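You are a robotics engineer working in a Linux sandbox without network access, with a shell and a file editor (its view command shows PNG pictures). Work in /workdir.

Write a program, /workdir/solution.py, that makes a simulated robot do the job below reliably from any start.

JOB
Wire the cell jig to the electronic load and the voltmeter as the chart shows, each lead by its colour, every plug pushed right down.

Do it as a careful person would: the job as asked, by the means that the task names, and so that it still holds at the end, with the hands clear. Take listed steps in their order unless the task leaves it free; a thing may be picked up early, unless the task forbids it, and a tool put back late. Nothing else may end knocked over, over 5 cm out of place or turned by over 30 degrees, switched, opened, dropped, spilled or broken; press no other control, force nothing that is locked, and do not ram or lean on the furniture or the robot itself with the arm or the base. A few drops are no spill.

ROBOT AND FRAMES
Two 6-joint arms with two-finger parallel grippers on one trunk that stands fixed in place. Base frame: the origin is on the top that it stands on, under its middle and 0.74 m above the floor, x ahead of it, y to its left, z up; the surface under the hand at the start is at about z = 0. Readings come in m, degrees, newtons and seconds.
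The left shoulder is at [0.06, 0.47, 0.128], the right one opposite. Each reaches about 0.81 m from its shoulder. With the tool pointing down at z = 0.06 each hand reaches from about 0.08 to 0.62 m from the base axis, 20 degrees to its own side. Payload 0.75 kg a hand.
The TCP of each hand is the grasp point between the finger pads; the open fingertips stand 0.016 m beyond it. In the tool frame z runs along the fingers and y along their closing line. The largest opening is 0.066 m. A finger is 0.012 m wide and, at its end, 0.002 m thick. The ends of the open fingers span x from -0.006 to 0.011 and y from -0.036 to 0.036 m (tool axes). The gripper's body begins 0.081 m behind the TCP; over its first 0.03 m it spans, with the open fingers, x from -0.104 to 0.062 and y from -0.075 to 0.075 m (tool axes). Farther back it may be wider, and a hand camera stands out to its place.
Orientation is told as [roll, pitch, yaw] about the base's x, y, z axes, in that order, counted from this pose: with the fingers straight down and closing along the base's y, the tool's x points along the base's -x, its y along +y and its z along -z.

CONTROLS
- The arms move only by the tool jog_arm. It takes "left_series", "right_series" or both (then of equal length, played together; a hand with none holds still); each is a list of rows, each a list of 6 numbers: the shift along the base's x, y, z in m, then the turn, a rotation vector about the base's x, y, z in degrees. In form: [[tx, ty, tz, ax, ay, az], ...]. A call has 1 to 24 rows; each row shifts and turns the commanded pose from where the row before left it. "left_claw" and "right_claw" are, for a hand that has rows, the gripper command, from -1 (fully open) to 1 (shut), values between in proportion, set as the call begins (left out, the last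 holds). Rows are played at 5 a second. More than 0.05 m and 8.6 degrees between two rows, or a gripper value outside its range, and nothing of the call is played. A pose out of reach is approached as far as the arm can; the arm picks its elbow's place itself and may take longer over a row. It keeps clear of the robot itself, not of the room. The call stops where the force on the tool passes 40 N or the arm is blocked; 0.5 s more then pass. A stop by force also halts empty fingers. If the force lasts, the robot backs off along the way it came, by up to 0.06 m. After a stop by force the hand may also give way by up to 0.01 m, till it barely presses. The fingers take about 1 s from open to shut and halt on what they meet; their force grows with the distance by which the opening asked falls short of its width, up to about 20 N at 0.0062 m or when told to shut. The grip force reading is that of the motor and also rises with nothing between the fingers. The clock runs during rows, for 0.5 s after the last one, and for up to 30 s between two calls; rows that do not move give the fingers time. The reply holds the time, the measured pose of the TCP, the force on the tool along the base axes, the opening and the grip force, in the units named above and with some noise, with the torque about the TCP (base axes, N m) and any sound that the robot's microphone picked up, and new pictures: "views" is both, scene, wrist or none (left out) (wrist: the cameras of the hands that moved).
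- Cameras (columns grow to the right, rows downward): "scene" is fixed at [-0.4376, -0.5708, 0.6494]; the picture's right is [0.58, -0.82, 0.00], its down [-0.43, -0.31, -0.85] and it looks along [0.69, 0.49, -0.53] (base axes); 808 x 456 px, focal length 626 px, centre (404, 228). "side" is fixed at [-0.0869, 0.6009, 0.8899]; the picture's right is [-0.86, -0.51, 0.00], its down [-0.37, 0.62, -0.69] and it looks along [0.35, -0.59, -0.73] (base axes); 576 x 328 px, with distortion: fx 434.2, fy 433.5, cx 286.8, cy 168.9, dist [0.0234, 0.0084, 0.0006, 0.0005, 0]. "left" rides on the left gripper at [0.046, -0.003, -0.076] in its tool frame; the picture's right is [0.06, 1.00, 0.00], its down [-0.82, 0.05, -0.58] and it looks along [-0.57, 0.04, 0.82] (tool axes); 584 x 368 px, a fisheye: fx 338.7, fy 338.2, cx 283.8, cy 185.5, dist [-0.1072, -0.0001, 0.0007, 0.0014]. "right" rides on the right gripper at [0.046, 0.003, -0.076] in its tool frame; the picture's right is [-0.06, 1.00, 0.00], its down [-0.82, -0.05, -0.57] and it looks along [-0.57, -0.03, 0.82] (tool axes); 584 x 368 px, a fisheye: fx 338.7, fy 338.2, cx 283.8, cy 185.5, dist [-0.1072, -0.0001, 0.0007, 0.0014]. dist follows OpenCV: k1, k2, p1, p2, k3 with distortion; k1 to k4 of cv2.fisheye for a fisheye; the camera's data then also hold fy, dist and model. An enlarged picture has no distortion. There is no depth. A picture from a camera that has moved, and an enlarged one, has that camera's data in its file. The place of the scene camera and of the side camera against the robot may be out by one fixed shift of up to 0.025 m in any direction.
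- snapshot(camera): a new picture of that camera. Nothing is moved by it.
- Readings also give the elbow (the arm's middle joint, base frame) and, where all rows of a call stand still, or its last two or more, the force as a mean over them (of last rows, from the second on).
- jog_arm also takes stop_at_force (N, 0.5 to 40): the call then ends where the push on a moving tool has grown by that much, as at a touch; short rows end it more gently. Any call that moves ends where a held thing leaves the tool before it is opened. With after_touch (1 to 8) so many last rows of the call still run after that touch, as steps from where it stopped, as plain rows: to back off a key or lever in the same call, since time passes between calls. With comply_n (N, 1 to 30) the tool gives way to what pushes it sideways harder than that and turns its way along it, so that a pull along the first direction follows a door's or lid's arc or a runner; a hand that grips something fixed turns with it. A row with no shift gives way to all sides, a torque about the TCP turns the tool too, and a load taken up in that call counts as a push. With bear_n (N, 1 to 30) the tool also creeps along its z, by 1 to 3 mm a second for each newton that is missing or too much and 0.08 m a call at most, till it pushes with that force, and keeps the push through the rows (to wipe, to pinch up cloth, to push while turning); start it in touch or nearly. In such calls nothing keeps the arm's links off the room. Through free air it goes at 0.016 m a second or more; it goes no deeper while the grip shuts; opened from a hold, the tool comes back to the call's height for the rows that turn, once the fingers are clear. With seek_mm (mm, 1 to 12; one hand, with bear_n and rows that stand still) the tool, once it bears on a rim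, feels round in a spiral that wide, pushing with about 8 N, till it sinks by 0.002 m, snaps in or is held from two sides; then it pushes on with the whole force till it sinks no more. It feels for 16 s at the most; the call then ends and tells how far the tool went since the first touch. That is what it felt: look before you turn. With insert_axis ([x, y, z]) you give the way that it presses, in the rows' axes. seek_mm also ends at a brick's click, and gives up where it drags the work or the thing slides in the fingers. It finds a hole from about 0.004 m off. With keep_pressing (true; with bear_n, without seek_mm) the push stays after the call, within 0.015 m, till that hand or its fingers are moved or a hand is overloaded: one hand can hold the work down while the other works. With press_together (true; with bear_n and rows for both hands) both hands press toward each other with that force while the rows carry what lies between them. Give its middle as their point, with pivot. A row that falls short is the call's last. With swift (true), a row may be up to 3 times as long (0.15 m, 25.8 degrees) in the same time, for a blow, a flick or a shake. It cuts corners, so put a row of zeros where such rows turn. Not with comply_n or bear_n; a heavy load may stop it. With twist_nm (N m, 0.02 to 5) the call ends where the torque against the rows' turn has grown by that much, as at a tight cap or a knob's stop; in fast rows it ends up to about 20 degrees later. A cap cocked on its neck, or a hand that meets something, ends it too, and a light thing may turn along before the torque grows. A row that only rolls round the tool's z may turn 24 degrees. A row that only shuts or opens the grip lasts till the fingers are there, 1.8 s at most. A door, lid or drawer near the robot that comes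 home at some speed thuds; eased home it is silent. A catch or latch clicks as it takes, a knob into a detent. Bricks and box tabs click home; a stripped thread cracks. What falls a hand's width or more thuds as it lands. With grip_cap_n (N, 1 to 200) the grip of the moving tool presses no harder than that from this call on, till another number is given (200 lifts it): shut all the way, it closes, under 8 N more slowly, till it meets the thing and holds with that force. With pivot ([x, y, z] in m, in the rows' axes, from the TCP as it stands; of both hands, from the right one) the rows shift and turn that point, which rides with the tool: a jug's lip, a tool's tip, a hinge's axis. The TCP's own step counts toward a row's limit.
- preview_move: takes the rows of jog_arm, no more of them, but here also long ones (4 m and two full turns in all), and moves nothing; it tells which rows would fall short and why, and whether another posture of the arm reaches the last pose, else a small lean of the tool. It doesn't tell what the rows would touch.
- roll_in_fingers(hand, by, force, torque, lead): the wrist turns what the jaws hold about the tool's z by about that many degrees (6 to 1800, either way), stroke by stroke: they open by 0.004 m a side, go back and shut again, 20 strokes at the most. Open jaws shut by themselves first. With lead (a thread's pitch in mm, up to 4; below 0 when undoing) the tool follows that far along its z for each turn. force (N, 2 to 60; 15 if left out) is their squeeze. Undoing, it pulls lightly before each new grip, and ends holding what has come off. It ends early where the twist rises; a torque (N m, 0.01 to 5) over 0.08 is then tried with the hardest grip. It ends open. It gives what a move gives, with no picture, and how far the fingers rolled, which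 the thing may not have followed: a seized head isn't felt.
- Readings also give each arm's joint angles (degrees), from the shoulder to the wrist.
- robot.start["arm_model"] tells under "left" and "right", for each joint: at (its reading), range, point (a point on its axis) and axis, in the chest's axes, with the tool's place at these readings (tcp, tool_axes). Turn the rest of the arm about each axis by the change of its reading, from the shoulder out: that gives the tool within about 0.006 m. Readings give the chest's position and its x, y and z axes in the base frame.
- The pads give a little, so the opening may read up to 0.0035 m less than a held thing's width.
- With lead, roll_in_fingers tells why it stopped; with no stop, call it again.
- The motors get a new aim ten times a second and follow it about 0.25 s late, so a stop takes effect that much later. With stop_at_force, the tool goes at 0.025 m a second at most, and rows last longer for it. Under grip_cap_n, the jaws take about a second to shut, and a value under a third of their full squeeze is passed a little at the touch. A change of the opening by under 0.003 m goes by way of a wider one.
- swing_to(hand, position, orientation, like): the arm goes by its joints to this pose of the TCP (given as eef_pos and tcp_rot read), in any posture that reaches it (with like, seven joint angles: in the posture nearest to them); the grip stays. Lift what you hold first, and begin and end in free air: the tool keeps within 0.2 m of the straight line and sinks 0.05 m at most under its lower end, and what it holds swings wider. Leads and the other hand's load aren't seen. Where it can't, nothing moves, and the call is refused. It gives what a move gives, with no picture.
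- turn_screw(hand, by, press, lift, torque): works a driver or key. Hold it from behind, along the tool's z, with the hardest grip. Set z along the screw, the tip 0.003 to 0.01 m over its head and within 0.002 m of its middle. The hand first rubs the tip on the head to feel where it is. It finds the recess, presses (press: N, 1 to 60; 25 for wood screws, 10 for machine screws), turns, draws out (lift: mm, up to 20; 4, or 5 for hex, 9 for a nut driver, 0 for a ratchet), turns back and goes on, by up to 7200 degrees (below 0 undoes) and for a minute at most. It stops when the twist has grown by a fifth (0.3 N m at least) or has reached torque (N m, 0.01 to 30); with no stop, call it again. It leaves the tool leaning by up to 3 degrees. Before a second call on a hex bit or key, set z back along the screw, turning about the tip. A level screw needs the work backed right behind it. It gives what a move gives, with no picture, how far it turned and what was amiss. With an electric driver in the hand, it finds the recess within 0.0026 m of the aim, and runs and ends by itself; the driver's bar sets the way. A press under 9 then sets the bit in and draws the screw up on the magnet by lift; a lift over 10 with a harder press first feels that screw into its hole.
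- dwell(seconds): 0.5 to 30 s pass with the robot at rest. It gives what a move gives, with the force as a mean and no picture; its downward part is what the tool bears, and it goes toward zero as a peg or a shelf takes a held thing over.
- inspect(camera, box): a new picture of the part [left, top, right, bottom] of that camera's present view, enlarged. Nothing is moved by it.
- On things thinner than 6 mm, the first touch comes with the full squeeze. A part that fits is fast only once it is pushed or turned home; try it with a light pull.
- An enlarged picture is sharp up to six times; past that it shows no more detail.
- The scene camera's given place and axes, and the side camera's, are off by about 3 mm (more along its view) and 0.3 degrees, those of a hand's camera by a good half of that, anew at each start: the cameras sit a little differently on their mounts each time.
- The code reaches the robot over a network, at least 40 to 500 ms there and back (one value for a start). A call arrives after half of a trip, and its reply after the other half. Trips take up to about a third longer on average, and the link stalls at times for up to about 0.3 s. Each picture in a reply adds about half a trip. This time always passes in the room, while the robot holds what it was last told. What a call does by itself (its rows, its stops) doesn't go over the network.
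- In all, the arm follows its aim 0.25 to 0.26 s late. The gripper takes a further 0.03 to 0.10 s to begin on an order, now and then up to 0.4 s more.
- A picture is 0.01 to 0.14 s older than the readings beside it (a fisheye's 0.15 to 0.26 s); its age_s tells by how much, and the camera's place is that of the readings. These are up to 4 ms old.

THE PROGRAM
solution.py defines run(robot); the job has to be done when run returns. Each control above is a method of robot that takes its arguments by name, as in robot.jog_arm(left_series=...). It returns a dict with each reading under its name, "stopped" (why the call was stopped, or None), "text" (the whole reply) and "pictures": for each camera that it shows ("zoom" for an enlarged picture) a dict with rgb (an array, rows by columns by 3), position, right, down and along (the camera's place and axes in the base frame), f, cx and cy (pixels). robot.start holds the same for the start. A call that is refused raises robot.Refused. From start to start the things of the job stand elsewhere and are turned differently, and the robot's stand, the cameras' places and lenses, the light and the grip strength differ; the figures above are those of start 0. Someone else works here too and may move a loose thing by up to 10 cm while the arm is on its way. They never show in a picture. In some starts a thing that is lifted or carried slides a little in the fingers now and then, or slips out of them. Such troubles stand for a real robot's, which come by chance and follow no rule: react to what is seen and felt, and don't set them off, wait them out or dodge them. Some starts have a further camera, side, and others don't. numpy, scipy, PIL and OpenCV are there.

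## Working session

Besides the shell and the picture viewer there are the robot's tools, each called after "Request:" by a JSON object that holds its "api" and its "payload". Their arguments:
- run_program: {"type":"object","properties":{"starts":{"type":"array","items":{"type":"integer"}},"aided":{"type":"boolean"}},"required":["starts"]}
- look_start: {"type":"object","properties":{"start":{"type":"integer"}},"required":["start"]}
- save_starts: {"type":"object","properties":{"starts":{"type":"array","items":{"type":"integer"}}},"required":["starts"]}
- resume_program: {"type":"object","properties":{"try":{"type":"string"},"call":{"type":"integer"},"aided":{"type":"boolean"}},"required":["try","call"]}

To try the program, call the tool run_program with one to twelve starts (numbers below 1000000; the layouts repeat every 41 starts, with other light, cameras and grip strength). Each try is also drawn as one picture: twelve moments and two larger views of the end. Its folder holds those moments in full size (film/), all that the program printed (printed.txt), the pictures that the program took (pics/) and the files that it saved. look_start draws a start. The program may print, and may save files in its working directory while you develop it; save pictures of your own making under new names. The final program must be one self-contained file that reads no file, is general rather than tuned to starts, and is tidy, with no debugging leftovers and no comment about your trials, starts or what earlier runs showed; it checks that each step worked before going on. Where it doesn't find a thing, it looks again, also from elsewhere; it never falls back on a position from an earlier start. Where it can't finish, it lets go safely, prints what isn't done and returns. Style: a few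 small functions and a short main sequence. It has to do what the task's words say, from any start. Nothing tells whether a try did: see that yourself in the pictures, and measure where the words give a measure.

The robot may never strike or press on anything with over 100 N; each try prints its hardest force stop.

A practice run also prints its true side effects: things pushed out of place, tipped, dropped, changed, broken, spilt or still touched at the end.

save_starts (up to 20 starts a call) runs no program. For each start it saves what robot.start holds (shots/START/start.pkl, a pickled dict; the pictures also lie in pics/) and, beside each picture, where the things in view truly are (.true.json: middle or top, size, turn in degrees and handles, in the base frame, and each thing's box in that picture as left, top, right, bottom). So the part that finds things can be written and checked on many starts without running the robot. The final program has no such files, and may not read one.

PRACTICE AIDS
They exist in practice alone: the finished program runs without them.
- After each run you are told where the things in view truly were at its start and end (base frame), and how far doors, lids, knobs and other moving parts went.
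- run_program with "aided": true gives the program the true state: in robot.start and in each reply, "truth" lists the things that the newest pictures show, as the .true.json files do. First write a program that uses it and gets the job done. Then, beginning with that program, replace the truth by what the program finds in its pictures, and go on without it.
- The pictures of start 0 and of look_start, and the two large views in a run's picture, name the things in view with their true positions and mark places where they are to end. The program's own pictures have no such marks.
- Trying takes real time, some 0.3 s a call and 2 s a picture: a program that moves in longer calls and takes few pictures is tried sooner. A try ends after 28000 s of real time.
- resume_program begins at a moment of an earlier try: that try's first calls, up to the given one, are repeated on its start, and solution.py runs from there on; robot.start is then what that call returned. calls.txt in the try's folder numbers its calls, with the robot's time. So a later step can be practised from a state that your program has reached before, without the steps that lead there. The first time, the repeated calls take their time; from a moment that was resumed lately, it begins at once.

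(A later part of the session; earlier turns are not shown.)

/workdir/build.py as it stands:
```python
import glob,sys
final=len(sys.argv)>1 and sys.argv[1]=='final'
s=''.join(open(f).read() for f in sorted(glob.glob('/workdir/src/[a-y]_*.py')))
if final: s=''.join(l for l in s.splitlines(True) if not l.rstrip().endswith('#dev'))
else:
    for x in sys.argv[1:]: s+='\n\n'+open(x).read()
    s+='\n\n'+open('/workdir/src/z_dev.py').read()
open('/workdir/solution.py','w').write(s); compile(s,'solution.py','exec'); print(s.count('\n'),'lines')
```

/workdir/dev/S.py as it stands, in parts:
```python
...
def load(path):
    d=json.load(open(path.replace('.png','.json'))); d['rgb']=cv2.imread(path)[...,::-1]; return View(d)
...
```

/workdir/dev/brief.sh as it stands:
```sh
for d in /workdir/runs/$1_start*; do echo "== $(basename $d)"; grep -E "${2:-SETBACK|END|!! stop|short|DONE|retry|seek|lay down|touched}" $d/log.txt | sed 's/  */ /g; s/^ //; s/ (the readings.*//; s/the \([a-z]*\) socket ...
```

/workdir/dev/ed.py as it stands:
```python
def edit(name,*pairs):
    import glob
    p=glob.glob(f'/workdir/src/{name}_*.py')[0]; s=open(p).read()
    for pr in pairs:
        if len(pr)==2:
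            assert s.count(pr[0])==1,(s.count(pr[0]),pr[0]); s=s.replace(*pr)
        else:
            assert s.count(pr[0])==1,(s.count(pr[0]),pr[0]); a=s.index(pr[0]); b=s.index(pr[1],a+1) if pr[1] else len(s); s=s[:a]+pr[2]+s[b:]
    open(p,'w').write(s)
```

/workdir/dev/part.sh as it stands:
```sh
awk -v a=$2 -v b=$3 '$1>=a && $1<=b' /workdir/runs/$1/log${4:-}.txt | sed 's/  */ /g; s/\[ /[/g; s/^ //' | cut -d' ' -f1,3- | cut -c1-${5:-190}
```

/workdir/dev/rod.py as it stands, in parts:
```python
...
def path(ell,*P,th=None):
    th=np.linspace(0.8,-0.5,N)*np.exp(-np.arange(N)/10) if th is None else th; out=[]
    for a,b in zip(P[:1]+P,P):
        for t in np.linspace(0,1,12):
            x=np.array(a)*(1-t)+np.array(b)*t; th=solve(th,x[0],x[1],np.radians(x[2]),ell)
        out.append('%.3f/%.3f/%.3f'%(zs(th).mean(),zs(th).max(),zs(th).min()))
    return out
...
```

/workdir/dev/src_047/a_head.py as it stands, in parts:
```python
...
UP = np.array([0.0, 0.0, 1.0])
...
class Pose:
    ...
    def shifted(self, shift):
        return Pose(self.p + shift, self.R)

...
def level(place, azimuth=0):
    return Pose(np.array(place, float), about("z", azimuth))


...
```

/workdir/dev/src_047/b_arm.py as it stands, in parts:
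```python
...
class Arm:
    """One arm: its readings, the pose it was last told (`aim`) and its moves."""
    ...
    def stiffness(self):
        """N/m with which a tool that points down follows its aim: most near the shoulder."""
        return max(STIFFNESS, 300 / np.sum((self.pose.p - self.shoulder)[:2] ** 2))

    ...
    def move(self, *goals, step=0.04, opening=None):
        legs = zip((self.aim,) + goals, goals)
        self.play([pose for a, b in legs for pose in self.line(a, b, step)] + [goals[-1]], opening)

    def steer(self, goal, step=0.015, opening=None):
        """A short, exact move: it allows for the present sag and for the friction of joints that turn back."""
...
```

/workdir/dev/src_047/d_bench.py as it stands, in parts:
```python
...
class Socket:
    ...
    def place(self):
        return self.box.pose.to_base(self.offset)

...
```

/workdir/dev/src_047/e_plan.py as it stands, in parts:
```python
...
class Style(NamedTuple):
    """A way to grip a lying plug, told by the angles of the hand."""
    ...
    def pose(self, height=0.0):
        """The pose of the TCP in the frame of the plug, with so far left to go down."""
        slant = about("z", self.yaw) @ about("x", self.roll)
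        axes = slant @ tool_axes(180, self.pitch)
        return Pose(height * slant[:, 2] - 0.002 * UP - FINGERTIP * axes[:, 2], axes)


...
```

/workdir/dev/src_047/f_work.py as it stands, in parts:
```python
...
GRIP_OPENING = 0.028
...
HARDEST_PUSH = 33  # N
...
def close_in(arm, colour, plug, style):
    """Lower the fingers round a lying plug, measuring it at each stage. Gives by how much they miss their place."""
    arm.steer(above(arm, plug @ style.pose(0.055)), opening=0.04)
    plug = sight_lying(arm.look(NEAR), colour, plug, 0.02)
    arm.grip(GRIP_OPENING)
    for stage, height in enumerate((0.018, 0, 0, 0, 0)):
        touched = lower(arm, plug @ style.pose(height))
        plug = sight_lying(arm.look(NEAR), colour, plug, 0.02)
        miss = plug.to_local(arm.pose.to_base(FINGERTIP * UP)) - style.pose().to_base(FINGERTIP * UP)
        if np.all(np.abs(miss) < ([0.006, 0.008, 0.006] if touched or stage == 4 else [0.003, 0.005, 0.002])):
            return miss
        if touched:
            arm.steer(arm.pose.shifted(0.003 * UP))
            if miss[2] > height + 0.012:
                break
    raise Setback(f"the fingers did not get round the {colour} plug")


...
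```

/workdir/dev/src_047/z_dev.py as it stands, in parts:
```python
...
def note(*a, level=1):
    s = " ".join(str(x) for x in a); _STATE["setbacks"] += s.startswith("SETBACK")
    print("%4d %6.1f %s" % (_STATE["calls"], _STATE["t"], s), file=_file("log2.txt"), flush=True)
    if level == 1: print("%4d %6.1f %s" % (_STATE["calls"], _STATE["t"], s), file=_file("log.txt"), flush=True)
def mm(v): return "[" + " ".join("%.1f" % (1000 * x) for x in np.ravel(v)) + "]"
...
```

```bash
cd /workdir && grep -l "touched \[-11.4   9.6  33.2\]\|touched \[-11.4 *9.6 *33.2\]" runs/04*/log.txt; for f in $(grep -l "touched \[-11.4 *9.6 *33.2\]" runs/04*/log.txt); do r=$(basename $(dirname $f)); bash dev/part.sh $r 70 106 2; done; python - <<'E'
import glob,re,numpy as np
M=[]
for f in glob.glob('/workdir/runs/0[34]*_start*/log.txt'):
    for l in open(f):
        m=re.search(r'closed w (\S+) miss \[(.*)\]',l)
        if m: M.append([float(m[1])]+[float(x) for x in m[2].split()])
M=np.array(M); print(len(M)); print(np.percentile(abs(M[:,1:]),[50,90,97,100],axis=0)); print(np.percentile(M[:,3],[3,10,50,90,97]))
E
```

```text
runs/046_start7203/log.txt
70 mv r 4 [395.3 -95.2 60.5] trail [-1.3 0.1 4.7] F [0.7 -3.7 2. ] w 12.9 q [66 28 103 -73 54 113]
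71 track ring black 0.63 [405.6 -96.4 36.3] ypr[0 -1.4 -3.8] moved [-0.1 0.6 -0.2]
71 ins q0.63 tip [-0.4 -0.3 -17.0] tilt [-1.7 -1.2] held q0.30 tip[-0.6 1.2 -2.7] ypr[-0 2.1 0.1] F [0.7 -3.7 2. ] TRUE [0.4, -0.09, 0.046] tilt 1
71 DONE the black socket of the jig
71 lead [([0.398, 0.032, 0.061], 0.12)] ring off [0.2 0.0 2.3]
72 mv r 1 [394.9 -96.5 59.1] trail [-1.7 -1.2 3.3] F [-0.3 -3. 2.9] w 28.1 q [66 28 103 -72 55 112]
73 mv r 4 [368.8 -97.5 69.1] trail [-0.9 -1.9 -8.1] F [4. 8.8 -4.7] w 28.1 q [70 25 106 -72 57 114]
74 mv r 5 [320.6 -94.0 125.6] trail [-2.0 -3.1 -10.0] F [0.5 0.9 -5.3] w 28.1 q [76 17 106 -66 65 108]
75 mv r 2 [320.9 -92.3 158.8] trail [-1.7 -1.4 -11.2] F [0.5 1.2 -6.3] w 28.1 q [76 14 103 -64 67 102]
76 mv r 12 [200.9 -327.4 341.1] trail [0.9 2.6 1.1] F [0.9 0.7 -3.7] w 28.1 q [38 -20 90 8 120 42]
77 mv l 6 [299.3 195.8 341.9] trail [-0.7 -1.5 1.9] F [-7.8 9.1 -10.3] w 65.9 q [-46 10 55 -7 120 -49]
78 plugs black 0 [306.8 183.2 7.0] 100 q0.68
78 option the black socket of the load left 0.9 0.9
78 pick left cost 0.7 (126, -8, -7) [306.8 183.2 7.0]
79 mv l 14 [300.4 173.5 127.8] trail [-0.3 -0.1 5.3] F [-0.8 0.4 3. ] w 65.9 q [-61 26 80 20 104 24]
80 track plug black 0.77 [314.5 210.4 -13.6] ypr[104 0.2 3.2] moved [7.6 27.2 -20.6]
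80 lying q0.77 [314.5 210.4 -13.6] ypr[104 0.2 3.2] fingertip at [-23.1 26.9 127.2] F [-0.8 0.4 3. ] TRUE [0.338, 0.211, 0.007] tilt 90
80 track ring red 0.69 [379.0 218.0 14.1] ypr[-0 2.7 -1.8] moved [10.8 22.0 -31.9]
80 track ring black 0.08 [385.0 157.2 42.4] ypr[0 0.1 0.2] moved [6.9 10.2 -3.6]
80 pick left cost 2.9 (126, -16, -14) [314.5 210.4 -1.6]
81 mv l 6 [299.5 201.5 53.3] trail [0.0 2.1 -0.5] F [5.2 -11.2 -2.9] w 40.2 q [-63 25 99 27 85 16]
82 track plug black 0.79 [322.2 220.3 -11.9] ypr[107 -0.9 3.4] moved [7.8 9.9 1.8]
82 lying q0.79 [322.2 220.3 -11.9] ypr[107 -0.9 3.4] fingertip at [-2.1 24.6 51.0] F [5.2 -11.2 -2.9] TRUE [0.338, 0.211, 0.007] tilt 90
83 mv l 1 [299.4 201.5 53.4] trail [-0.1 2.1 -0.4] F [2.9 -4.2 -3.7] w 28.1 q [-63 25 99 27 85 16]
84 mv l 7 [311.9 210.7 14.6] trail [-3.9 2.2 4.8] F [-2. 3.8 3.2] w 28.1 q [-60 30 99 28 82 13]
85 track plug black 0.59 [325.7 221.8 -9.5] ypr[107 -0.7 1.8] moved [3.4 1.5 2.3]
85 lying q0.59 [325.7 221.8 -9.5] ypr[107 -0.7 1.8] fingertip at [3.1 11.6 11.4] F [-2. 3.8 3.2] TRUE [0.338, 0.211, 0.007] tilt 90
86 mv l 4 [317.9 211.8 9.4] trail [-9.6 2.7 13.3] F [-14.9 14.5 22.9] w 29.3 q [-60 32 98 28 82 14]
86 touched [-14.9 14.5 22.9]
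87 mv l 2 [318.0 211.7 9.7] trail [-9.5 2.6 4.8] F [-10.3 9.6 9. ] w 29.3 q [-60 32 97 28 82 14]
88 track plug black 0.61 [326.1 221.7 -9.1] ypr[107 -0.4 3.6] moved [0.4 -0.1 0.4]
88 lying q0.61 [326.1 221.7 -9.1] ypr[107 -0.4 3.6] fingertip at [2.5 5.6 5.9] F [-10.3 9.6 9. ] TRUE [0.338, 0.211, 0.007] tilt 90
89 mv l 2 [322.5 213.1 9.9] trail [-4.8 4.4 0.2] F [-2.6 4.6 -1.2] w 28.1 q [-59 32 97 28 82 14]
90 mv l 4 [322.6 213.1 8.9] trail [-2.0 0.3 17.6] F [-5. -2. 25.6] w 28.1 q [-59 31 98 29 81 14]
90 touched [-5. -2. 25.6]
91 mv l 2 [322.4 213.2 9.1] trail [-2.2 0.4 7.6] F [-1.3 0.2 9.6] w 27.7 q [-60 31 98 29 81 14]
92 track plug black 0.75 [326.5 221.8 -10.0] ypr[107 -0.7 5.5] moved [0.4 0.0 -0.9]
92 lying q0.75 [326.5 221.8 -10.0] ypr[107 -0.7 5.5] fingertip at [2.4 1.5 6.6] F [-1.3 0.2 9.6] TRUE [0.338, 0.211, 0.007] tilt 90
93 mv l 2 [322.4 213.2 9.3] trail [-3.4 1.7 3.3] F [-3.7 5.8 2. ] w 27.7 q [-59 31 98 29 81 14]
94 mv l 3 [322.6 213.1 8.9] trail [-3.0 -0.3 20.4] F [-8.5 6. 27.7] w 28.1 q [-59 32 98 29 81 14]
94 touched [-8.5 6. 27.7]
95 mv l 2 [322.4 213.1 9.1] trail [-3.2 -0.3 9.5] F [-4. 4.1 9.9] w 27.7 q [-59 31 98 29 81 14]
96 track plug black 0.72 [326.3 221.1 -9.6] ypr[107 -0.6 5.6] moved [-0.1 -0.6 0.4]
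96 lying q0.72 [326.3 221.1 -9.6] ypr[107 -0.6 5.6] fingertip at [2.6 1.5 6.5] F [-4. 4.1 9.9] TRUE [0.338, 0.211, 0.007] tilt 90
97 mv l 2 [322.4 213.1 9.2] trail [-2.6 -0.5 6.7] F [-0.2 -2.7 6.2] w 27.7 q [-59 31 98 28 81 14]
98 mv l 3 [322.4 213.0 8.6] trail [-2.1 -2.3 23.1] F [-11.4 9.6 33.2] w 27.7 q [-59 32 97 29 81 14]
98 touched [-11.4 9.6 33.2]
99 mv l 2 [322.3 213.0 8.9] trail [-2.2 -2.3 9.8] F [-3.7 4. 11.8] w 27.3 q [-59 32 97 29 82 14]
100 track plug black 0.74 [326.4 221.6 -10.0] ypr[107 -0.7 5.3] moved [0.0 0.5 -0.5]
100 lying q0.74 [326.4 221.6 -10.0] ypr[107 -0.7 5.3] fingertip at [2.6 1.7 6.6] F [-3.7 4. 11.8] TRUE [0.338, 0.211, 0.007] tilt 90
101 mv l 2 [322.3 213.0 9.1] trail [-1.6 -2.5 7.2] F [-2.3 2.2 7.2] w 27.3 q [-59 32 97 28 82 14]
102 mv l 1 [322.3 213.0 9.1] trail [-1.6 -2.5 7.2] F [-1.7 2.2 6.8] w 27.3 q [-59 32 97 28 82 14]
103 mv l 6 [322.3 218.2 162.8] trail [-1.6 2.7 -7.2] F [-1.8 -0.2 -5.3] w 28.1 q [-58 19 86 28 105 26]
103 SETBACK the fingers did not get round the black plug
104 mv l 14 [302.5 168.6 335.8] trail [2.5 -2.9 -4.2] F [-1.4 -0.1 -3.9] w 65.9 q [-50 13 51 -3 119 -51]
105 box load [367.4 161.4 46.0] 7 1
106 mv l 5 [317.2 161.7 201.4] trail [-0.2 0.3 5.4] F [4.2 -4.3 4.6] w 65.9 q [-48 10 82 -4 90 -48]
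673
[[0.7   0.8   0.8  ]
 [2.    2.1   1.9  ]
 [2.7   3.084 2.8  ]
 [5.    5.2   5.7  ]]
[-1.784 -1.3    0.1    1.8    2.8  ]
```

```bash
cd /workdir && python - <<'E'
import sys; sys.path.insert(0,'dev')
from ed import edit
edit('f',
('''    """Lower the fingers round a lying plug, measuring it at each stage. Gives by how much they miss their place."""
''','''    """Lower the fingers round a lying plug, measuring it at each stage. Gives by how much they miss their place.

    A finger may land on another plug beside it, so the last steps are short and a touch draws the fingers in.
    """
'''),
('''    for stage, height in enumerate((0.018, 0, 0, 0, 0)):
''','''    height = 0.018
    for stage in range(6):
'''),
('if touched or stage == 4 else','if touched or stage >= 4 else'),
('''            arm.steer(arm.pose.shifted(0.003 * UP))
            if miss[2] > height + 0.012:
                break
''','''            arm.steer(arm.pose.shifted(0.003 * UP), opening=min(GRIP_OPENING, 0.02 + 2 * abs(miss[1])))
            if miss[2] > height + 0.012:
                break
        height = max(0, min(miss[2], 0.009) - (HARDEST_PUSH - arm.force[2]) / arm.stiffness())
'''))
E
python build.py && python - <<'E'
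import glob,json,numpy as np,itertools,os
# layouts with plugs close to each other or to a shoulder
seen={}
for f in glob.glob('/workdir/shots/*/pics/*.true.json'):
    s=int(f.split('/')[3]); 
    d=json.load(open(f)); d=d if isinstance(d,list) else d.get('things',d)
    P=[np.array(t['centre'][:2]) for t in d if 'banana' in t['name']]
    if len(P)>len(seen.get(s%41,[])): seen[s%41]=P
for k,P in sorted(seen.items()):
    near=min(np.linalg.norm(a-b) for a,b in itertools.combinations(P,2))
    sh=min(np.hypot(p[0]-0.06,abs(p[1])-0.47) for p in P)
    if near<0.034 or sh<0.16: print(k,len(P),round(near,3),round(sh,3),end=' | ')
E
```

```text
1406 lines
0 8 0.056 0.14 | 2 8 0.031 0.164 | 4 8 0.073 0.149 | 5 8 0.097 0.142 | 14 8 0.047 0.139 | 15 8 0.065 0.127 | 17 8 0.032 0.179 | 19 8 0.067 0.131 | 27 8 0.043 0.151 | 31 8 0.039 0.136 | 32 8 0.031 0.159 | 36 8 0.076 0.145 | 38 8 0.052 0.146 | 
```

Request:
{"api": "run_program", "payload": {"starts": [10252,10267,10282,10265,10281,10269], "aided": true}}

```text
start 10252: the program ran to its end; ended at 643 s after 472 calls; force stops 0; side effects: none; picture: runs/049_start10252/film.png
truly, at the start (base frame, m): red test lead middle [0.212, -0.176, 0.003]; red banana plug middle [0.215, 0.047, 0.007], turned -98.0 degrees; red banana plug middle [0.209, -0.4, 0.007], turned -99.0 degrees; black test lead middle [0.285, -0.12, 0.003]; black banana plug middle [0.285, 0.103, 0.007], turned -104.0 degrees; black banana plug middle [0.285, -0.343, 0.007], turned -105.0 degrees; yellow test lead middle [0.132, -0.089, 0.003]; yellow banana plug middle [0.167, 0.132, 0.007], turned -106.0 degrees; yellow banana plug middle [0.098, -0.31, 0.007], turned -107.0 degrees; blue test lead middle [0.243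, -0.168, 0.003]; blue banana plug middle [0.246, 0.055, 0.007], turned -98.0 degrees; blue banana plug middle [0.24, -0.392, 0.007], turned -99.0 degrees; red clock module middle [0.395, 0.413, 0.016], turned 90.0 degrees; blue relay middle [0.333, 0.413, 0.024], turned -90.0 degrees; cell sensing card middle [0.395, 0.333, 0.026], turned 90.0 degrees; yellow blade fuse middle [0.275, 0.413, 0.018], turned -90.0 degrees
truly, at the end (base frame, m): red test lead middle [0.4, 0.003, 0.096]; red banana plug middle [0.348, 0.119, 0.058], turned 86.0 degrees; red banana plug middle [0.35, -0.059, 0.046], turned -16.0 degrees; black test lead middle [0.401, -0.069, 0.12]; black banana plug middle [0.35, 0.069, 0.058], turned 177.0 degrees; black banana plug middle [0.35, -0.191, 0.046], turned -6.0 degrees; yellow test lead middle [0.344, -0.246, 0.094]; yellow banana plug middle [0.35, -0.103, 0.046], turned 157.0 degrees; yellow banana plug middle [0.338, -0.34, 0.052], turned -17.0 degrees; blue test lead middle [0.377, -0.229, 0.162]; blue banana plug middle [0.35, -0.147, 0.046], turned 152.0 degrees; blue banana plug middle [0.348, -0.291, 0.052], turned -11.0 degrees; green terminal plug middle [0.275, 0.333, 0.019], turned -90.0 degrees; silver knob middle [0.21, 0.373, 0.014], turned 90.0 degrees; cell sensing card middle [0.333, 0.333, 0.026], turned -90.0 degrees; yellow blade fuse middle [0.275, 0.413, 0.018], turned -90.0 degrees

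start 10267: the program ran to its end; ended at 554 s after 438 calls; force stops 0; side effects: none; picture: runs/049_start10267/film.png
truly, at the start (base frame, m): red test lead middle [0.25, -0.067, 0.003]; red banana plug middle [0.248, 0.157, 0.007], turned -97.0 degrees; red banana plug middle [0.253, -0.29, 0.007], turned -98.0 degrees; black test lead middle [0.331, -0.088, 0.003]; black banana plug middle [0.337, 0.136, 0.007], turned -99.0 degrees; black banana plug middle [0.326, -0.311, 0.007], turned -100.0 degrees; yellow test lead middle [0.174, -0.131, 0.003]; yellow banana plug middle [0.151, 0.091, 0.007], turned -92.0 degrees; yellow banana plug middle [0.196, -0.354, 0.007], turned -93.0 degrees; blue test lead middle [0.282, -0.073, 0.003]; blue banana plug middle [0.279, 0.15, 0.007], turned -97.0 degrees; blue banana plug middle [0.285, -0.297, 0.007], turned -98.0 degrees; bench voltmeter middle [0.424, -0.29, 0.02], turned -87.0 degrees; electronic load middle [0.435, 0.147, 0.023], turned -90.0 degrees; cell test jig middle [0.442, -0.075, 0.029], turned -90.0 degrees; wiring chart middle [0.626, -0.089, 0.133], turned -88.0 degrees
truly, at the end (base frame, m): red test lead middle [0.45, 0.057, 0.121]; red banana plug middle [0.393, 0.172, 0.058], turned -176.0 degrees; red banana plug middle [0.4, -0.008, 0.046], turned -21.0 degrees; black test lead middle [0.444, -0.009, 0.129]; black banana plug middle [0.394, 0.122, 0.058], turned -176.0 degrees; black banana plug middle [0.399, -0.14, 0.046], turned -2.0 degrees; yellow test lead middle [0.413, -0.196, 0.144]; yellow banana plug middle [0.4, -0.052, 0.046], turned 172.0 degrees; yellow banana plug middle [0.384, -0.317, 0.052], turned -12.0 degrees; blue test lead middle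 [0.424, -0.193, 0.156]; blue banana plug middle [0.4, -0.096, 0.046], turned 168.0 degrees; blue banana plug middle [0.381, -0.267, 0.052], turned -27.0 degrees; silver knob middle [0.26, 0.423, 0.014], turned 90.0 degrees; green terminal plug middle [0.325, 0.383, 0.019], turned -90.0 degrees; cell sensing card middle [0.383, 0.383, 0.026], turned -90.0 degrees; yellow blade fuse middle [0.325, 0.463, 0.018], turned -90.0 degrees

start 10282: the program ran to its end; ended at 500 s after 424 calls; force stops 0; side effects: none; picture: runs/049_start10282/film.png
truly, at the start (base frame, m): red test lead middle [0.111, 0.118, 0.003]; red banana plug middle [0.149, 0.338, 0.007], turned 128.0 degrees; red banana plug middle [0.075, -0.101, 0.007], turned 44.0 degrees; black test lead middle [0.227, 0.074, 0.003]; black banana plug middle [0.228, 0.298, 0.007], turned -98.0 degrees; black banana plug middle [0.225, -0.149, 0.007], turned -99.0 degrees; yellow test lead middle [0.122, 0.029, 0.004]; yellow banana plug middle [0.092, 0.247, 0.007], turned -58.0 degrees; yellow banana plug middle [0.159, -0.188, 0.007], turned 179.0 degrees; blue test lead middle [0.188, 0.076, 0.003]; blue banana plug middle [0.183, 0.3, 0.007], turned -96.0 degrees; blue banana plug middle [0.194, -0.147, 0.007], turned -97.0 degrees; bench voltmeter middle [0.328, -0.141, 0.02], turned -97.0 degrees; cell test jig middle [0.342, 0.075, 0.029], turned -90.0 degrees; wiring chart middle [0.532, 0.074, 0.133], turned -90.0 degrees; electronic load middle [0.335, 0.277, 0.023], turned -88.0 degrees
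truly, at the end (base frame, m): red test lead middle [0.345, 0.188, 0.134]; red banana plug middle [0.292, 0.3, 0.058], turned -173.0 degrees; red banana plug middle [0.3, 0.141, 0.046], turned -19.0 degrees; black test lead middle [0.343, 0.133, 0.138]; black banana plug middle [0.294, 0.25, 0.058], turned 177.0 degrees; black banana plug middle [0.3, 0.009, 0.046], turned -21.0 degrees; yellow test lead middle [0.324, -0.04, 0.142]; yellow banana plug middle [0.3, 0.097, 0.046], turned 153.0 degrees; yellow banana plug middle [0.283, -0.161, 0.052], turned -5.0 degrees; blue test lead middle [0.338, -0.04, 0.151]; blue banana plug middle [0.3, 0.053, 0.046], turned 153.0 degrees; blue banana plug middle [0.289, -0.111, 0.052], turned -11.0 degrees; electronic load middle [0.335, 0.277, 0.023], turned -88.0 degrees; cell sensing card middle [0.283, 0.533, 0.026], turned -90.0 degrees; green terminal plug middle [0.225, 0.533, 0.019], turned -90.0 degrees; cell sensing card middle [0.345, 0.533, 0.026], turned 90.0 degrees

start 10265: the program ran to its end; ended at 638 s after 472 calls; force stops 0; side effects: none; picture: runs/049_start10265/film.png
truly, at the start (base frame, m): red test lead middle [0.135, 0.137, 0.003]; red banana plug middle [0.123, 0.36, 0.007], turned -89.0 degrees; red banana plug middle [0.134, -0.087, 0.007], turned -104.0 degrees; black test lead middle [0.244, 0.097, 0.003]; black banana plug middle [0.236, 0.32, 0.007], turned -95.0 degrees; black banana plug middle [0.252, -0.127, 0.007], turned -96.0 degrees; yellow test lead middle [0.078, 0.059, 0.003]; yellow banana plug middle [0.066, 0.282, 0.007], turned -94.0 degrees; yellow banana plug middle [0.089, -0.165, 0.007], turned -95.0 degrees; blue test lead middle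 [0.164, 0.043, 0.003]; blue banana plug middle [0.175, 0.266, 0.007], turned -100.0 degrees; blue banana plug middle [0.153, -0.18, 0.007], turned -100.0 degrees; cell test jig middle [0.342, 0.075, 0.029], turned -90.0 degrees; bench voltmeter middle [0.343, -0.129, 0.02], turned -92.0 degrees; wiring chart middle [0.524, 0.075, 0.133], turned -90.0 degrees; electronic load middle [0.329, 0.275, 0.023], turned -93.0 degrees
truly, at the end (base frame, m): red test lead middle [0.32, 0.257, 0.091]; red banana plug middle [0.289, 0.302, 0.058], turned -80.0 degrees; red banana plug middle [0.3, 0.141, 0.046], turned 22.0 degrees; black test lead middle [0.297, 0.131, 0.073]; black banana plug middle [0.286, 0.252, 0.058], turned 179.0 degrees; black banana plug middle [0.3, 0.009, 0.046], turned -9.0 degrees; yellow test lead middle [0.344, -0.037, 0.132]; yellow banana plug middle [0.3, 0.097, 0.046], turned 179.0 degrees; yellow banana plug middle [0.3, -0.153, 0.052], turned -3.0 degrees; blue test lead middle [0.359, -0.034, 0.136]; blue banana plug middle [0.3, 0.053, 0.046], turned 165.0 degrees; blue banana plug middle [0.302, -0.103, 0.052], turned -3.0 degrees; electronic load middle [0.329, 0.275, 0.023], turned -93.0 degrees; cell sensing card middle [0.283, 0.533, 0.026], turned -90.0 degrees; green terminal plug middle [0.225, 0.533, 0.019], turned -90.0 degrees; cell sensing card middle [0.345, 0.533, 0.026], turned 90.0 degrees

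start 10281: the program ran to its end; ended at 461 s after 401 calls; force stops 0; side effects: none; picture: runs/049_start10281/film.png
truly, at the start (base frame, m): red test lead middle [0.205, -0.081, 0.003]; red banana plug middle [0.199, 0.142, 0.007], turned -96.0 degrees; red banana plug middle [0.212, -0.305, 0.007], turned -97.0 degrees; black test lead middle [0.284, -0.008, 0.003]; black banana plug middle [0.288, 0.216, 0.007], turned -98.0 degrees; black banana plug middle [0.281, -0.231, 0.007], turned -99.0 degrees; yellow test lead middle [0.124, -0.138, 0.003]; yellow banana plug middle [0.106, 0.084, 0.007], turned -93.0 degrees; yellow banana plug middle [0.142, -0.361, 0.007], turned -94.0 degrees; blue test lead middle [0.244, -0.092, 0.003]; blue banana plug middle [0.236, 0.131, 0.007], turned -95.0 degrees; blue banana plug middle [0.253, -0.316, 0.007], turned -96.0 degrees; electronic load middle [0.383, 0.117, 0.023], turned -85.0 degrees; cell test jig middle [0.392, -0.075, 0.029], turned -90.0 degrees; wiring chart middle [0.574, -0.075, 0.133], turned -90.0 degrees; bench voltmeter middle [0.388, -0.253, 0.02], turned -86.0 degrees
truly, at the end (base frame, m): red test lead middle [0.395, 0.044, 0.087]; red banana plug middle [0.339, 0.138, 0.058], turned 179.0 degrees; red banana plug middle [0.35, -0.009, 0.046], turned -21.0 degrees; black test lead middle [0.391, -0.034, 0.142]; black banana plug middle [0.344, 0.089, 0.058], turned 179.0 degrees; black banana plug middle [0.35, -0.141, 0.046], turned 0.0 degrees; yellow test lead middle [0.349, -0.139, 0.077]; yellow banana plug middle [0.35, -0.053, 0.046], turned 174.0 degrees; yellow banana plug middle [0.348, -0.28, 0.052], turned 5.0 degrees; blue test lead middle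 [0.395, -0.167, 0.149]; blue banana plug middle [0.35, -0.097, 0.046], turned 171.0 degrees; blue banana plug middle [0.345, -0.23, 0.052], turned 0.0 degrees; green terminal plug middle [0.275, 0.383, 0.019], turned -90.0 degrees; cell sensing card middle [0.333, 0.383, 0.026], turned -90.0 degrees; silver knob middle [0.21, 0.423, 0.014], turned 90.0 degrees; yellow blade fuse middle [0.275, 0.463, 0.018], turned -90.0 degrees

start 10269: the program ran to its end; ended at 559 s after 425 calls; force stops 0; side effects: none; picture: runs/049_start10269/film.png
truly, at the start (base frame, m): red test lead middle [0.208, -0.033, 0.003]; red banana plug middle [0.21, 0.191, 0.007], turned -98.0 degrees; red banana plug middle [0.205, -0.256, 0.007], turned -99.0 degrees; black test lead middle [0.276, -0.03, 0.003]; black banana plug middle [0.277, 0.193, 0.007], turned -98.0 degrees; black banana plug middle [0.275, -0.254, 0.007], turned -99.0 degrees; yellow test lead middle [0.15, -0.146, 0.003]; yellow banana plug middle [0.155, 0.077, 0.007], turned -99.0 degrees; yellow banana plug middle [0.145, -0.37, 0.007], turned -100.0 degrees; blue test lead middle [0.249, -0.132, 0.003]; blue banana plug middle [0.261, 0.092, 0.007], turned -100.0 degrees; blue banana plug middle [0.238, -0.355, 0.007], turned -101.0 degrees; cell test jig middle [0.392, -0.075, 0.029], turned -90.0 degrees; electronic load middle [0.394, 0.138, 0.023], turned -94.0 degrees; bench voltmeter middle [0.39, -0.278, 0.02], turned -88.0 degrees; wiring chart middle [0.58, -0.074, 0.133], turned -91.0 degrees
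truly, at the end (base frame, m): red test lead middle [0.354, 0.068, 0.057]; red banana plug middle [0.354, 0.166, 0.058], turned 174.0 degrees; red banana plug middle [0.35, -0.009, 0.046], turned -19.0 degrees; black test lead middle [0.391, -0.007, 0.137]; black banana plug middle [0.35, 0.116, 0.058], turned 179.0 degrees; black banana plug middle [0.35, -0.141, 0.046], turned -9.0 degrees; yellow test lead middle [0.379, -0.192, 0.094]; yellow banana plug middle [0.35, -0.053, 0.046], turned 160.0 degrees; yellow banana plug middle [0.349, -0.304, 0.052], turned -9.0 degrees; blue test lead middle [0.415, -0.182, 0.1]; blue banana plug middle [0.35, -0.097, 0.046], turned 156.0 degrees; blue banana plug middle [0.348, -0.254, 0.052], turned -14.0 degrees; green terminal plug middle [0.275, 0.383, 0.019], turned -90.0 degrees; cell sensing card middle [0.333, 0.383, 0.026], turned -90.0 degrees; silver knob middle [0.21, 0.423, 0.014], turned 90.0 degrees; yellow blade fuse middle [0.275, 0.463, 0.018], turned -90.0 degrees
```

```bash
cd /workdir && bash dev/brief.sh 049 "SETBACK|!! stop|retry|seek|lay down|touched|closed w" 120 | tr '\n' ';' | sed 's/closed w //g; s/==/\n==/g'; echo; grep -n "pick right" runs/049_start10252/log.txt | head -12 | cut -c1-120
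```

```text
== 049_start10252;50 12.9 miss [1.1 -0.6 -0.5];96 12.9 miss [0.7 -0.2 0.7];152 12.9 miss [0.5 1.0 0.0];214 touched [-6.7 -3.3 9.5];217 12.9 miss [2.0 -0.9 0.9];263 12.9 miss [0.9 0.8 -0.5];316 12.9 miss [-0.4 0.4 2.0];364 touched [-4.8 -4.8 8.9];367 12.9 miss [-0.3 0.2 0.7];413 12.9 miss [1.6 -0.1 -1.0];415 lay down at [130.0 90.0 6.9] ypr[146 0.0 0.0];417 touched [ 3.1 -5.3 12.6];436 12.9 miss [0.9 0.4 -0.3];
== 049_start10265;46 touched [-6.1 -3. 16.5];49 12.7 miss [1.4 1.3 2.8];101 12.7 miss [0.7 -1.0 1.2];151 12.7 miss [0.4 0.5 -0.4];199 13.0 miss [-0.2 -0.9 -0.6];244 13.0 miss [-0.1 1.4 1.1];286 retry: cable [204.5 317.3 7.0] (85, 0, 0) 44;304 touched [ 1.3 -0.1 11.4];306 2.2 at [206.7 314.8 7.0];307 lay down at [130.0 330.0 6.9] ypr[114 0.0 0.0];332 12.7 miss [0.6 0.1 -0.4];336 retry: suppressed lost sight of the red ring;340 retry: suppressed lost sight of the red ring;342 retry: suppressed lost sight of the red ring;386 12.7 miss [1.4 0.2 1.6];435 13.0 miss [-0.7 -0.3 -0.3];
== 049_start10267;34 touched [-0.2 -0.5 9.2];37 13.0 miss [-0.1 -0.7 2.9];90 13.0 miss [0.2 0.3 -0.5];141 13.0 miss [0.8 -0.9 1.9];198 12.7 miss [-0.2 1.0 1.9];250 touched [-1.7 9.3 10. ];253 13.0 miss [-0.7 -0.8 2.2];306 12.7 miss [1.0 0.1 -0.7];354 12.7 miss [0.9 0.5 -0.6];402 13.0 miss [1.0 -0.9 1.4];
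== 049_start10269;35 13.0 miss [0.1 0.0 0.6];82 12.7 miss [-1.0 -0.9 -0.1];135 12.7 miss [0.1 -1.6 0.0];191 13.0 miss [0.4 -0.1 -0.9];242 13.0 miss [-1.1 -1.4 -0.0];296 12.7 miss [-0.5 -0.9 0.8];342 12.7 miss [-0.9 -0.6 1.5];392 13.0 miss [0.7 -1.8 -0.0];
== 049_start10281;34 touched [-5.2 7.6 10.5];37 12.8 miss [-0.3 0.6 3.2];82 12.8 miss [-0.3 -1.7 -0.6];127 12.8 miss [-0.5 1.0 -0.6];179 12.8 miss [-0.1 0.0 -0.4];231 13.0 miss [1.4 -0.7 -1.7];273 12.8 miss [1.7 0.4 -0.6];321 12.8 miss [-1.2 -0.7 0.6];364 13.0 miss [1.5 -0.7 0.0];
== 049_start10282;33 touched [ 0.6 1.5 11. ];36 13.0 miss [-0.7 2.0 3.4];86 touched [-0.1 -8.9 12.7];89 12.9 miss [-0.8 0.7 2.3];138 touched [ 0.7 -4.2 9.8];141 13.0 miss [-0.3 0.4 0.6];193 13.0 miss [-1.1 1.7 -0.7];251 13.0 miss [0.6 -0.0 0.8];293 13.0 miss [-1.1 0.4 0.3];347 13.0 miss [1.9 1.0 0.6];392 13.0 miss [0.9 -0.2 0.9];
35:  86  125.3  pick right cost 0.4 (126, 0, 7) [291.4 -281.3 7.0]
37:  88  130.6  pick right cost 0.2 (126, 8, 0) [288.7 -280.8 7.0]
88: 202  283.0  pick right cost 0.2 (126, 8, 0) [240.1 -412.1 7.0]
90: 204  287.4  pick right cost 0.2 (126, 8, 0) [232.9 -409.7 7.0]
140: 302  415.2  pick right cost 0.0 (126, 0, 0) [97.6 -306.4 7.0]
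142: 304  418.3  pick right cost 0.0 (126, 0, 0) [92.0 -305.9 7.0]
167: 351  480.2  pick right cost 0.0 (126, 0, 0) [210.5 -397.8 7.0]
169: 354  486.9  pick right cost 0.1 (126, 0, 0) [204.6 -396.7 7.0]
```

```bash
cd /workdir && bash dev/part.sh 049_start10252 205 218 2 170 | grep -v track; for d in runs/049_start*; do grep -h "lying\|closed w" $d/log.txt | awk '/lying/{n++} /closed w/{printf "%d ", n; n=0}'; echo; done
```

```text
205 mv r 5 [238.1 -397.1 68.4] trail [0.1 1.2 5.0] F [1.4 2. 4.1] w 39.9 q [43 1 132 -20 82 -24]
206 lying q0.80 [233.1 -409.8 2.6] ypr[-112 1.2 -0.1] fingertip at [-4.8 0.6 53.3] F [1.4 2. 4.1] TRUE [0.231, -0.412, 0.007] tilt 90
207 mv r 1 [237.8 -397.4 68.0] trail [-0.2 0.9 4.6] F [-0.6 0.1 3.5] w 27.9 q [43 1 132 -20 82 -24]
208 mv r 13 [235.5 -401.3 30.8] trail [0.0 1.2 3.7] F [2.8 1.7 3.3] w 27.9 q [42 4 136 -20 71 -22]
209 lying q0.73 [233.1 -409.2 4.0] ypr[-112 -2.9 1.0] fingertip at [1.5 0.2 13.7] F [2.8 1.7 3.3] TRUE [0.231, -0.412, 0.007] tilt 90
210 mv r 5 [237.7 -399.3 20.3] trail [-1.0 -1.3 3.5] F [0.6 -0.9 3.9] w 27.9 q [42 9 134 -21 72 -21]
211 lying q0.77 [233.2 -409.3 3.4] ypr[-112 0.4 -0.8] fingertip at [-1.2 1.3 4.3] F [0.6 -0.9 3.9] TRUE [0.231, -0.412, 0.007] tilt 90
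212 mv r 3 [235.0 -400.1 17.9] trail [-0.7 0.6 1.9] F [5.8 5.9 -4.3] w 27.9 q [42 6 136 -20 69 -21]
213 lying q0.75 [233.1 -409.2 3.5] ypr[-113 -0.5 -0.9] fingertip at [0.1 -0.8 1.1] F [5.8 5.9 -4.3] TRUE [0.231, -0.412, 0.007] tilt 90
214 mv r 4 [234.4 -401.9 15.3] trail [-3.3 -2.2 4.8] F [-6.7 -3.3 9.5] w 27.3 q [42 8 136 -20 69 -20]
214 touched [-6.7 -3.3 9.5]
215 mv r 2 [234.5 -401.9 15.3] trail [-3.2 -2.2 4.1] F [-6.6 -4. 8.7] w 27.3 q [42 8 136 -20 69 -20]
216 lying q0.72 [233.3 -409.4 3.2] ypr[-112 1.0 -0.6] fingertip at [2.0 -0.9 -1.2] F [-6.6 -4. 8.7] TRUE [0.231, -0.412, 0.007] tilt 90
217 mv r 1 [236.2 -402.3 15.2] trail [-1.5 -2.6 4.0] F [-3.6 -5.5 7.1] w 12.9 q [42 8 136 -21 69 -20]
217 closed w 12.9 miss [2.0 -0.9 0.9]
218 mv r 7 [236.4 -400.0 99.9] trail [-2.1 -2.2 -1.3] F [-0.6 -0.2 -6.5] w 12.9 q [42 -4 130 -19 88 -27]
4 4 4 6 4 6 6 4 4 
5 4 5 4 4 0 6 5 4 
4 4 4 4 6 6 4 5 
4 4 4 5 4 6 4 4 
4 4 4 5 7 4 4 4 
4 5 5 4 5 4 6 4 
```

```bash
cd /workdir && ls shots | head -3 && cat > dev/t_neighbour.py <<'E'
def run(robot):
    r = robot.jog_arm(right_series=[[0, 0, 0.02, 0, 0, 0]] * 2 + [[0] * 6], views="wrist")
    r["arm_model"] = {"right": {"point": [None, [0.06, -0.47, 0]]}}
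    robot.start = r
    arm = Arm(robot, "right")
    plug = level([0.233, -0.409, 0.004], -112)
    global GRIP_OPENING
    for GRIP_OPENING in (0.034, 0.036):
        try:
            note("MISS", mm(close_in(arm, "blue", plug, Style(126, 8, 0))))
        except Setback as s:
            note("SETBACK", s)
        arm.move(arm.aim.shifted(0.05 * UP))
E
python build.py dev/t_neighbour.py
```

```text
0
1
10
1421 lines
```

Request:
{"api": "resume_program", "payload": {"try": "047_start10252", "call": 198}}

```text
start 10252: the program ran to its end; ended at 331 s after 32 calls; force stops 1, the hardest at 42 N; side effects: none; picture: runs/050_start10252/film.png
truly, at the start (base frame, m): red test lead middle [0.212, -0.176, 0.003]; red banana plug middle [0.215, 0.047, 0.007], turned -98.0 degrees; red banana plug middle [0.209, -0.4, 0.007], turned -99.0 degrees; black test lead middle [0.285, -0.12, 0.003]; black banana plug middle [0.285, 0.103, 0.007], turned -104.0 degrees; black banana plug middle [0.285, -0.343, 0.007], turned -105.0 degrees; yellow test lead middle [0.132, -0.089, 0.003]; yellow banana plug middle [0.167, 0.132, 0.007], turned -106.0 degrees; yellow banana plug middle [0.098, -0.31, 0.007], turned -107.0 degrees; blue test lead middle [0.243, -0.168, 0.003]; blue banana plug middle [0.246, 0.055, 0.007], turned -98.0 degrees; blue banana plug middle [0.24, -0.392, 0.007], turned -99.0 degrees; red clock module middle [0.395, 0.413, 0.016], turned 90.0 degrees; blue relay middle [0.333, 0.413, 0.024], turned -90.0 degrees; cell sensing card middle [0.395, 0.333, 0.026], turned 90.0 degrees; yellow blade fuse middle [0.275, 0.413, 0.018], turned -90.0 degrees
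truly, at the end (base frame, m): red test lead middle [0.211, -0.177, 0.003]; red banana plug middle [0.215, 0.047, 0.007], turned -93.0 degrees; red banana plug middle [0.201, -0.4, 0.007], turned -98.0 degrees; black test lead middle [0.378, -0.061, 0.147]; black banana plug middle [0.35, 0.069, 0.058], turned 176.0 degrees; black banana plug middle [0.35, -0.191, 0.046], turned -12.0 degrees; yellow test lead middle [0.132, -0.089, 0.003]; yellow banana plug middle [0.167, 0.132, 0.007], turned -106.0 degrees; yellow banana plug middle [0.098, -0.31, 0.007], turned -107.0 degrees; blue test lead middle [0.325, -0.259, 0.067]; blue banana plug middle [0.35, -0.147, 0.046], turned 152.0 degrees; blue banana plug middle [0.229, -0.416, 0.007], turned -109.0 degrees; bench voltmeter middle [0.384, -0.325, 0.02], turned -102.0 degrees; cell test jig middle [0.392, -0.125, 0.029], turned -90.0 degrees; green terminal plug middle [0.275, 0.333, 0.019], turned -90.0 degrees; silver knob middle [0.21, 0.373, 0.014], turned 90.0 degrees
```

```bash
cd /workdir && bash dev/part.sh 050_start10252 0 40 2 150 | grep -v track | sed 's/ q \[.*//'
```

```text
2 mv r 2 [235.3 -399.7 72.2] trail [0.7 0.5 1.2] F [0.9 0. -6.6] w 39.9
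3 lying q0.80 [232.6 -409.2 2.3] ypr[-111 1.1 -0.3] fingertip at [-1.8 -0.2 56.7] F [0.9 0. -6.6] 
4 mv r 1 [235.8 -399.4 73.1] trail [1.2 0.8 2.1] F [2.3 2.4 -4.8] w 33.9
5 mv r 16 [235.7 -398.6 32.0] trail [3.6 3.9 5.6] F [1.5 1.8 4.5] w 33.9
6 lying q0.73 [232.8 -409.0 3.9] ypr[-111 -2.9 1.0] fingertip at [-0.8 0.6 15.1] F [1.5 1.8 4.5] 
7 mv r 5 [236.0 -398.5 27.2] trail [1.9 1.9 12.4] F [-7.9 -1.4 36.7] w 34.5
7 touched [-7.9 -1.4 36.7]
8 mv r 2 [236.0 -398.7 27.5] trail [1.9 1.7 8.6] F [-4. -2.7 22.6] w 34.2
9 lying q0.71 [232.7 -409.3 3.0] ypr[-111 -0.5 -0.7] fingertip at [-1.1 0.8 12.0] F [-4. -2.7 22.6] 
10 mv r 2 [237.2 -397.7 27.8] trail [2.9 2.8 5.3] F [2.3 2.6 8.4] w 21.6
11 mv r 5 [232.1 -401.3 17.7] trail [2.6 4.0 3.8] F [5.9 5.6 -2.5] w 21.9
12 lying q0.72 [231.6 -412.5 3.5] ypr[-107 -0.2 -0.6] fingertip at [-1.3 -2.5 1.3] F [5.9 5.6 -2.5] 
13 mv r 3 [232.6 -403.0 15.1] trail [2.2 3.9 4.3] F [3.6 6.7 6.1] w 22.2
14 lying q0.73 [231.4 -412.4 3.4] ypr[-107 0.7 -0.7] fingertip at [0.1 -0.5 -1.2] F [3.6 6.7 6.1] 
14 MISS [0.1 -0.5 0.8]
15 mv r 3 [231.1 -405.0 61.8] trail [0.7 1.9 1.0] F [-1.1 -0.6 -6.9] w 21.9
16 mv r 2 [234.4 -400.0 70.2] trail [0.4 2.8 4.1] F [-5.5 -5.2 -1.2] w 39.9
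17 lying q0.81 [231.4 -412.4 2.4] ypr[-107 1.5 -1.0] fingertip at [-4.9 -1.4 54.4] F [-5.5 -5.2 -1.2] 
18 mv r 1 [234.9 -399.7 70.0] trail [0.9 3.1 3.9] F [-5.2 -4.3 -2. ] w 36.0
19 mv r 15 [232.0 -403.6 32.0] trail [3.0 5.4 5.1] F [2.3 2. 4.2] w 36.0
20 lying q0.77 [231.3 -412.3 3.0] ypr[-107 0.8 -0.8] fingertip at [0.3 -1.1 15.6] F [2.3 2. 4.2] 
21 mv r 6 [234.5 -404.6 21.9] trail [4.3 3.7 6.9] F [-0.1 -1.2 13.7] w 35.7
21 touched [-0.1 -1.2 13.7]
22 mv r 2 [234.5 -404.6 21.8] trail [4.3 3.7 5.6] F [1.3 0. 9.2] w 35.7
23 lying q0.80 [231.4 -412.3 3.3] ypr[-107 0.4 -0.7] fingertip at [1.1 2.1 5.5] F [1.3 0. 9.2] 
24 mv r 2 [233.2 -404.0 21.3] trail [-0.0 1.7 -0.5] F [-1. -0.9 -5.8] w 24.9
25 mv r 4 [232.6 -403.6 19.5] trail [3.0 4.1 4.9] F [0. -0.2 3.7] w 24.9
26 lying q0.76 [231.6 -412.3 3.4] ypr[-107 0.8 -1.2] fingertip at [0.5 -0.2 3.0] F [0. -0.2 3.7] 
27 mv r 3 [232.5 -403.2 16.7] trail [3.0 4.9 5.5] F [1.2 2.6 5.3] w 24.9
28 lying q0.75 [231.4 -412.6 3.5] ypr[-107 0.7 -0.9] fingertip at [0.1 -0.5 0.2] F [1.2 2.6 5.3] 
29 mv r 3 [232.6 -403.6 15.2] trail [1.3 3.2 5.8] F [-1. 2.4 9. ] w 24.9
29 touched [-1. 2.4 9. ]
30 mv r 2 [232.6 -403.6 15.2] trail [1.3 3.2 5.2] F [-1.2 1.7 8.4] w 24.9
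31 lying q0.69 [231.5 -412.3 3.8] ypr[-107 -2.9 -0.4] fingertip at [0.4 -0.1 -1.6] F [-1.2 1.7 8.4] 
31 MISS [0.4 -0.1 0.4]
32 mv r 3 [230.5 -404.7 60.9] trail [-0.8 2.1 0.9] F [-0.8 -0.4 -7. ] w 24.9
32 END wall 60 cpu 2
```

```bash
cd /workdir && python build.py final && python -c "import solution" && awk 'length>120' solution.py; diff dev/final_047.py solution.py; cp solution.py dev/final_051.py; grep -n -i -E "truth|note\(|open\(|#dev" solution.py; ls runs | grep -c -E "start11[23][0-9][0-9]$"
```

```text
1321 lines
977c977,980
<     """Lower the fingers round a lying plug, measuring it at each stage. Gives by how much they miss their place."""
---
>     """Lower the fingers round a lying plug, measuring it at each stage. Gives by how much they miss their place.
> 
>     A finger may land on another plug beside it, so the last steps are short and a touch draws the fingers in.
>     """
981c984,985
<     for stage, height in enumerate((0.018, 0, 0, 0, 0)):
---
>     height = 0.018
>     for stage in range(6):
985c989
<         if np.all(np.abs(miss) < ([0.006, 0.008, 0.006] if touched or stage == 4 else [0.003, 0.005, 0.002])):
---
>         if np.all(np.abs(miss) < ([0.006, 0.008, 0.006] if touched or stage >= 4 else [0.003, 0.005, 0.002])):
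988c992
<             arm.steer(arm.pose.shifted(0.003 * UP))
---
>             arm.steer(arm.pose.shifted(0.003 * UP), opening=min(GRIP_OPENING, 0.02 + 2 * abs(miss[1])))
990a995
>         height = max(0, min(miss[2], 0.009) - (HARDEST_PUSH - arm.force[2]) / arm.stiffness())
0
```

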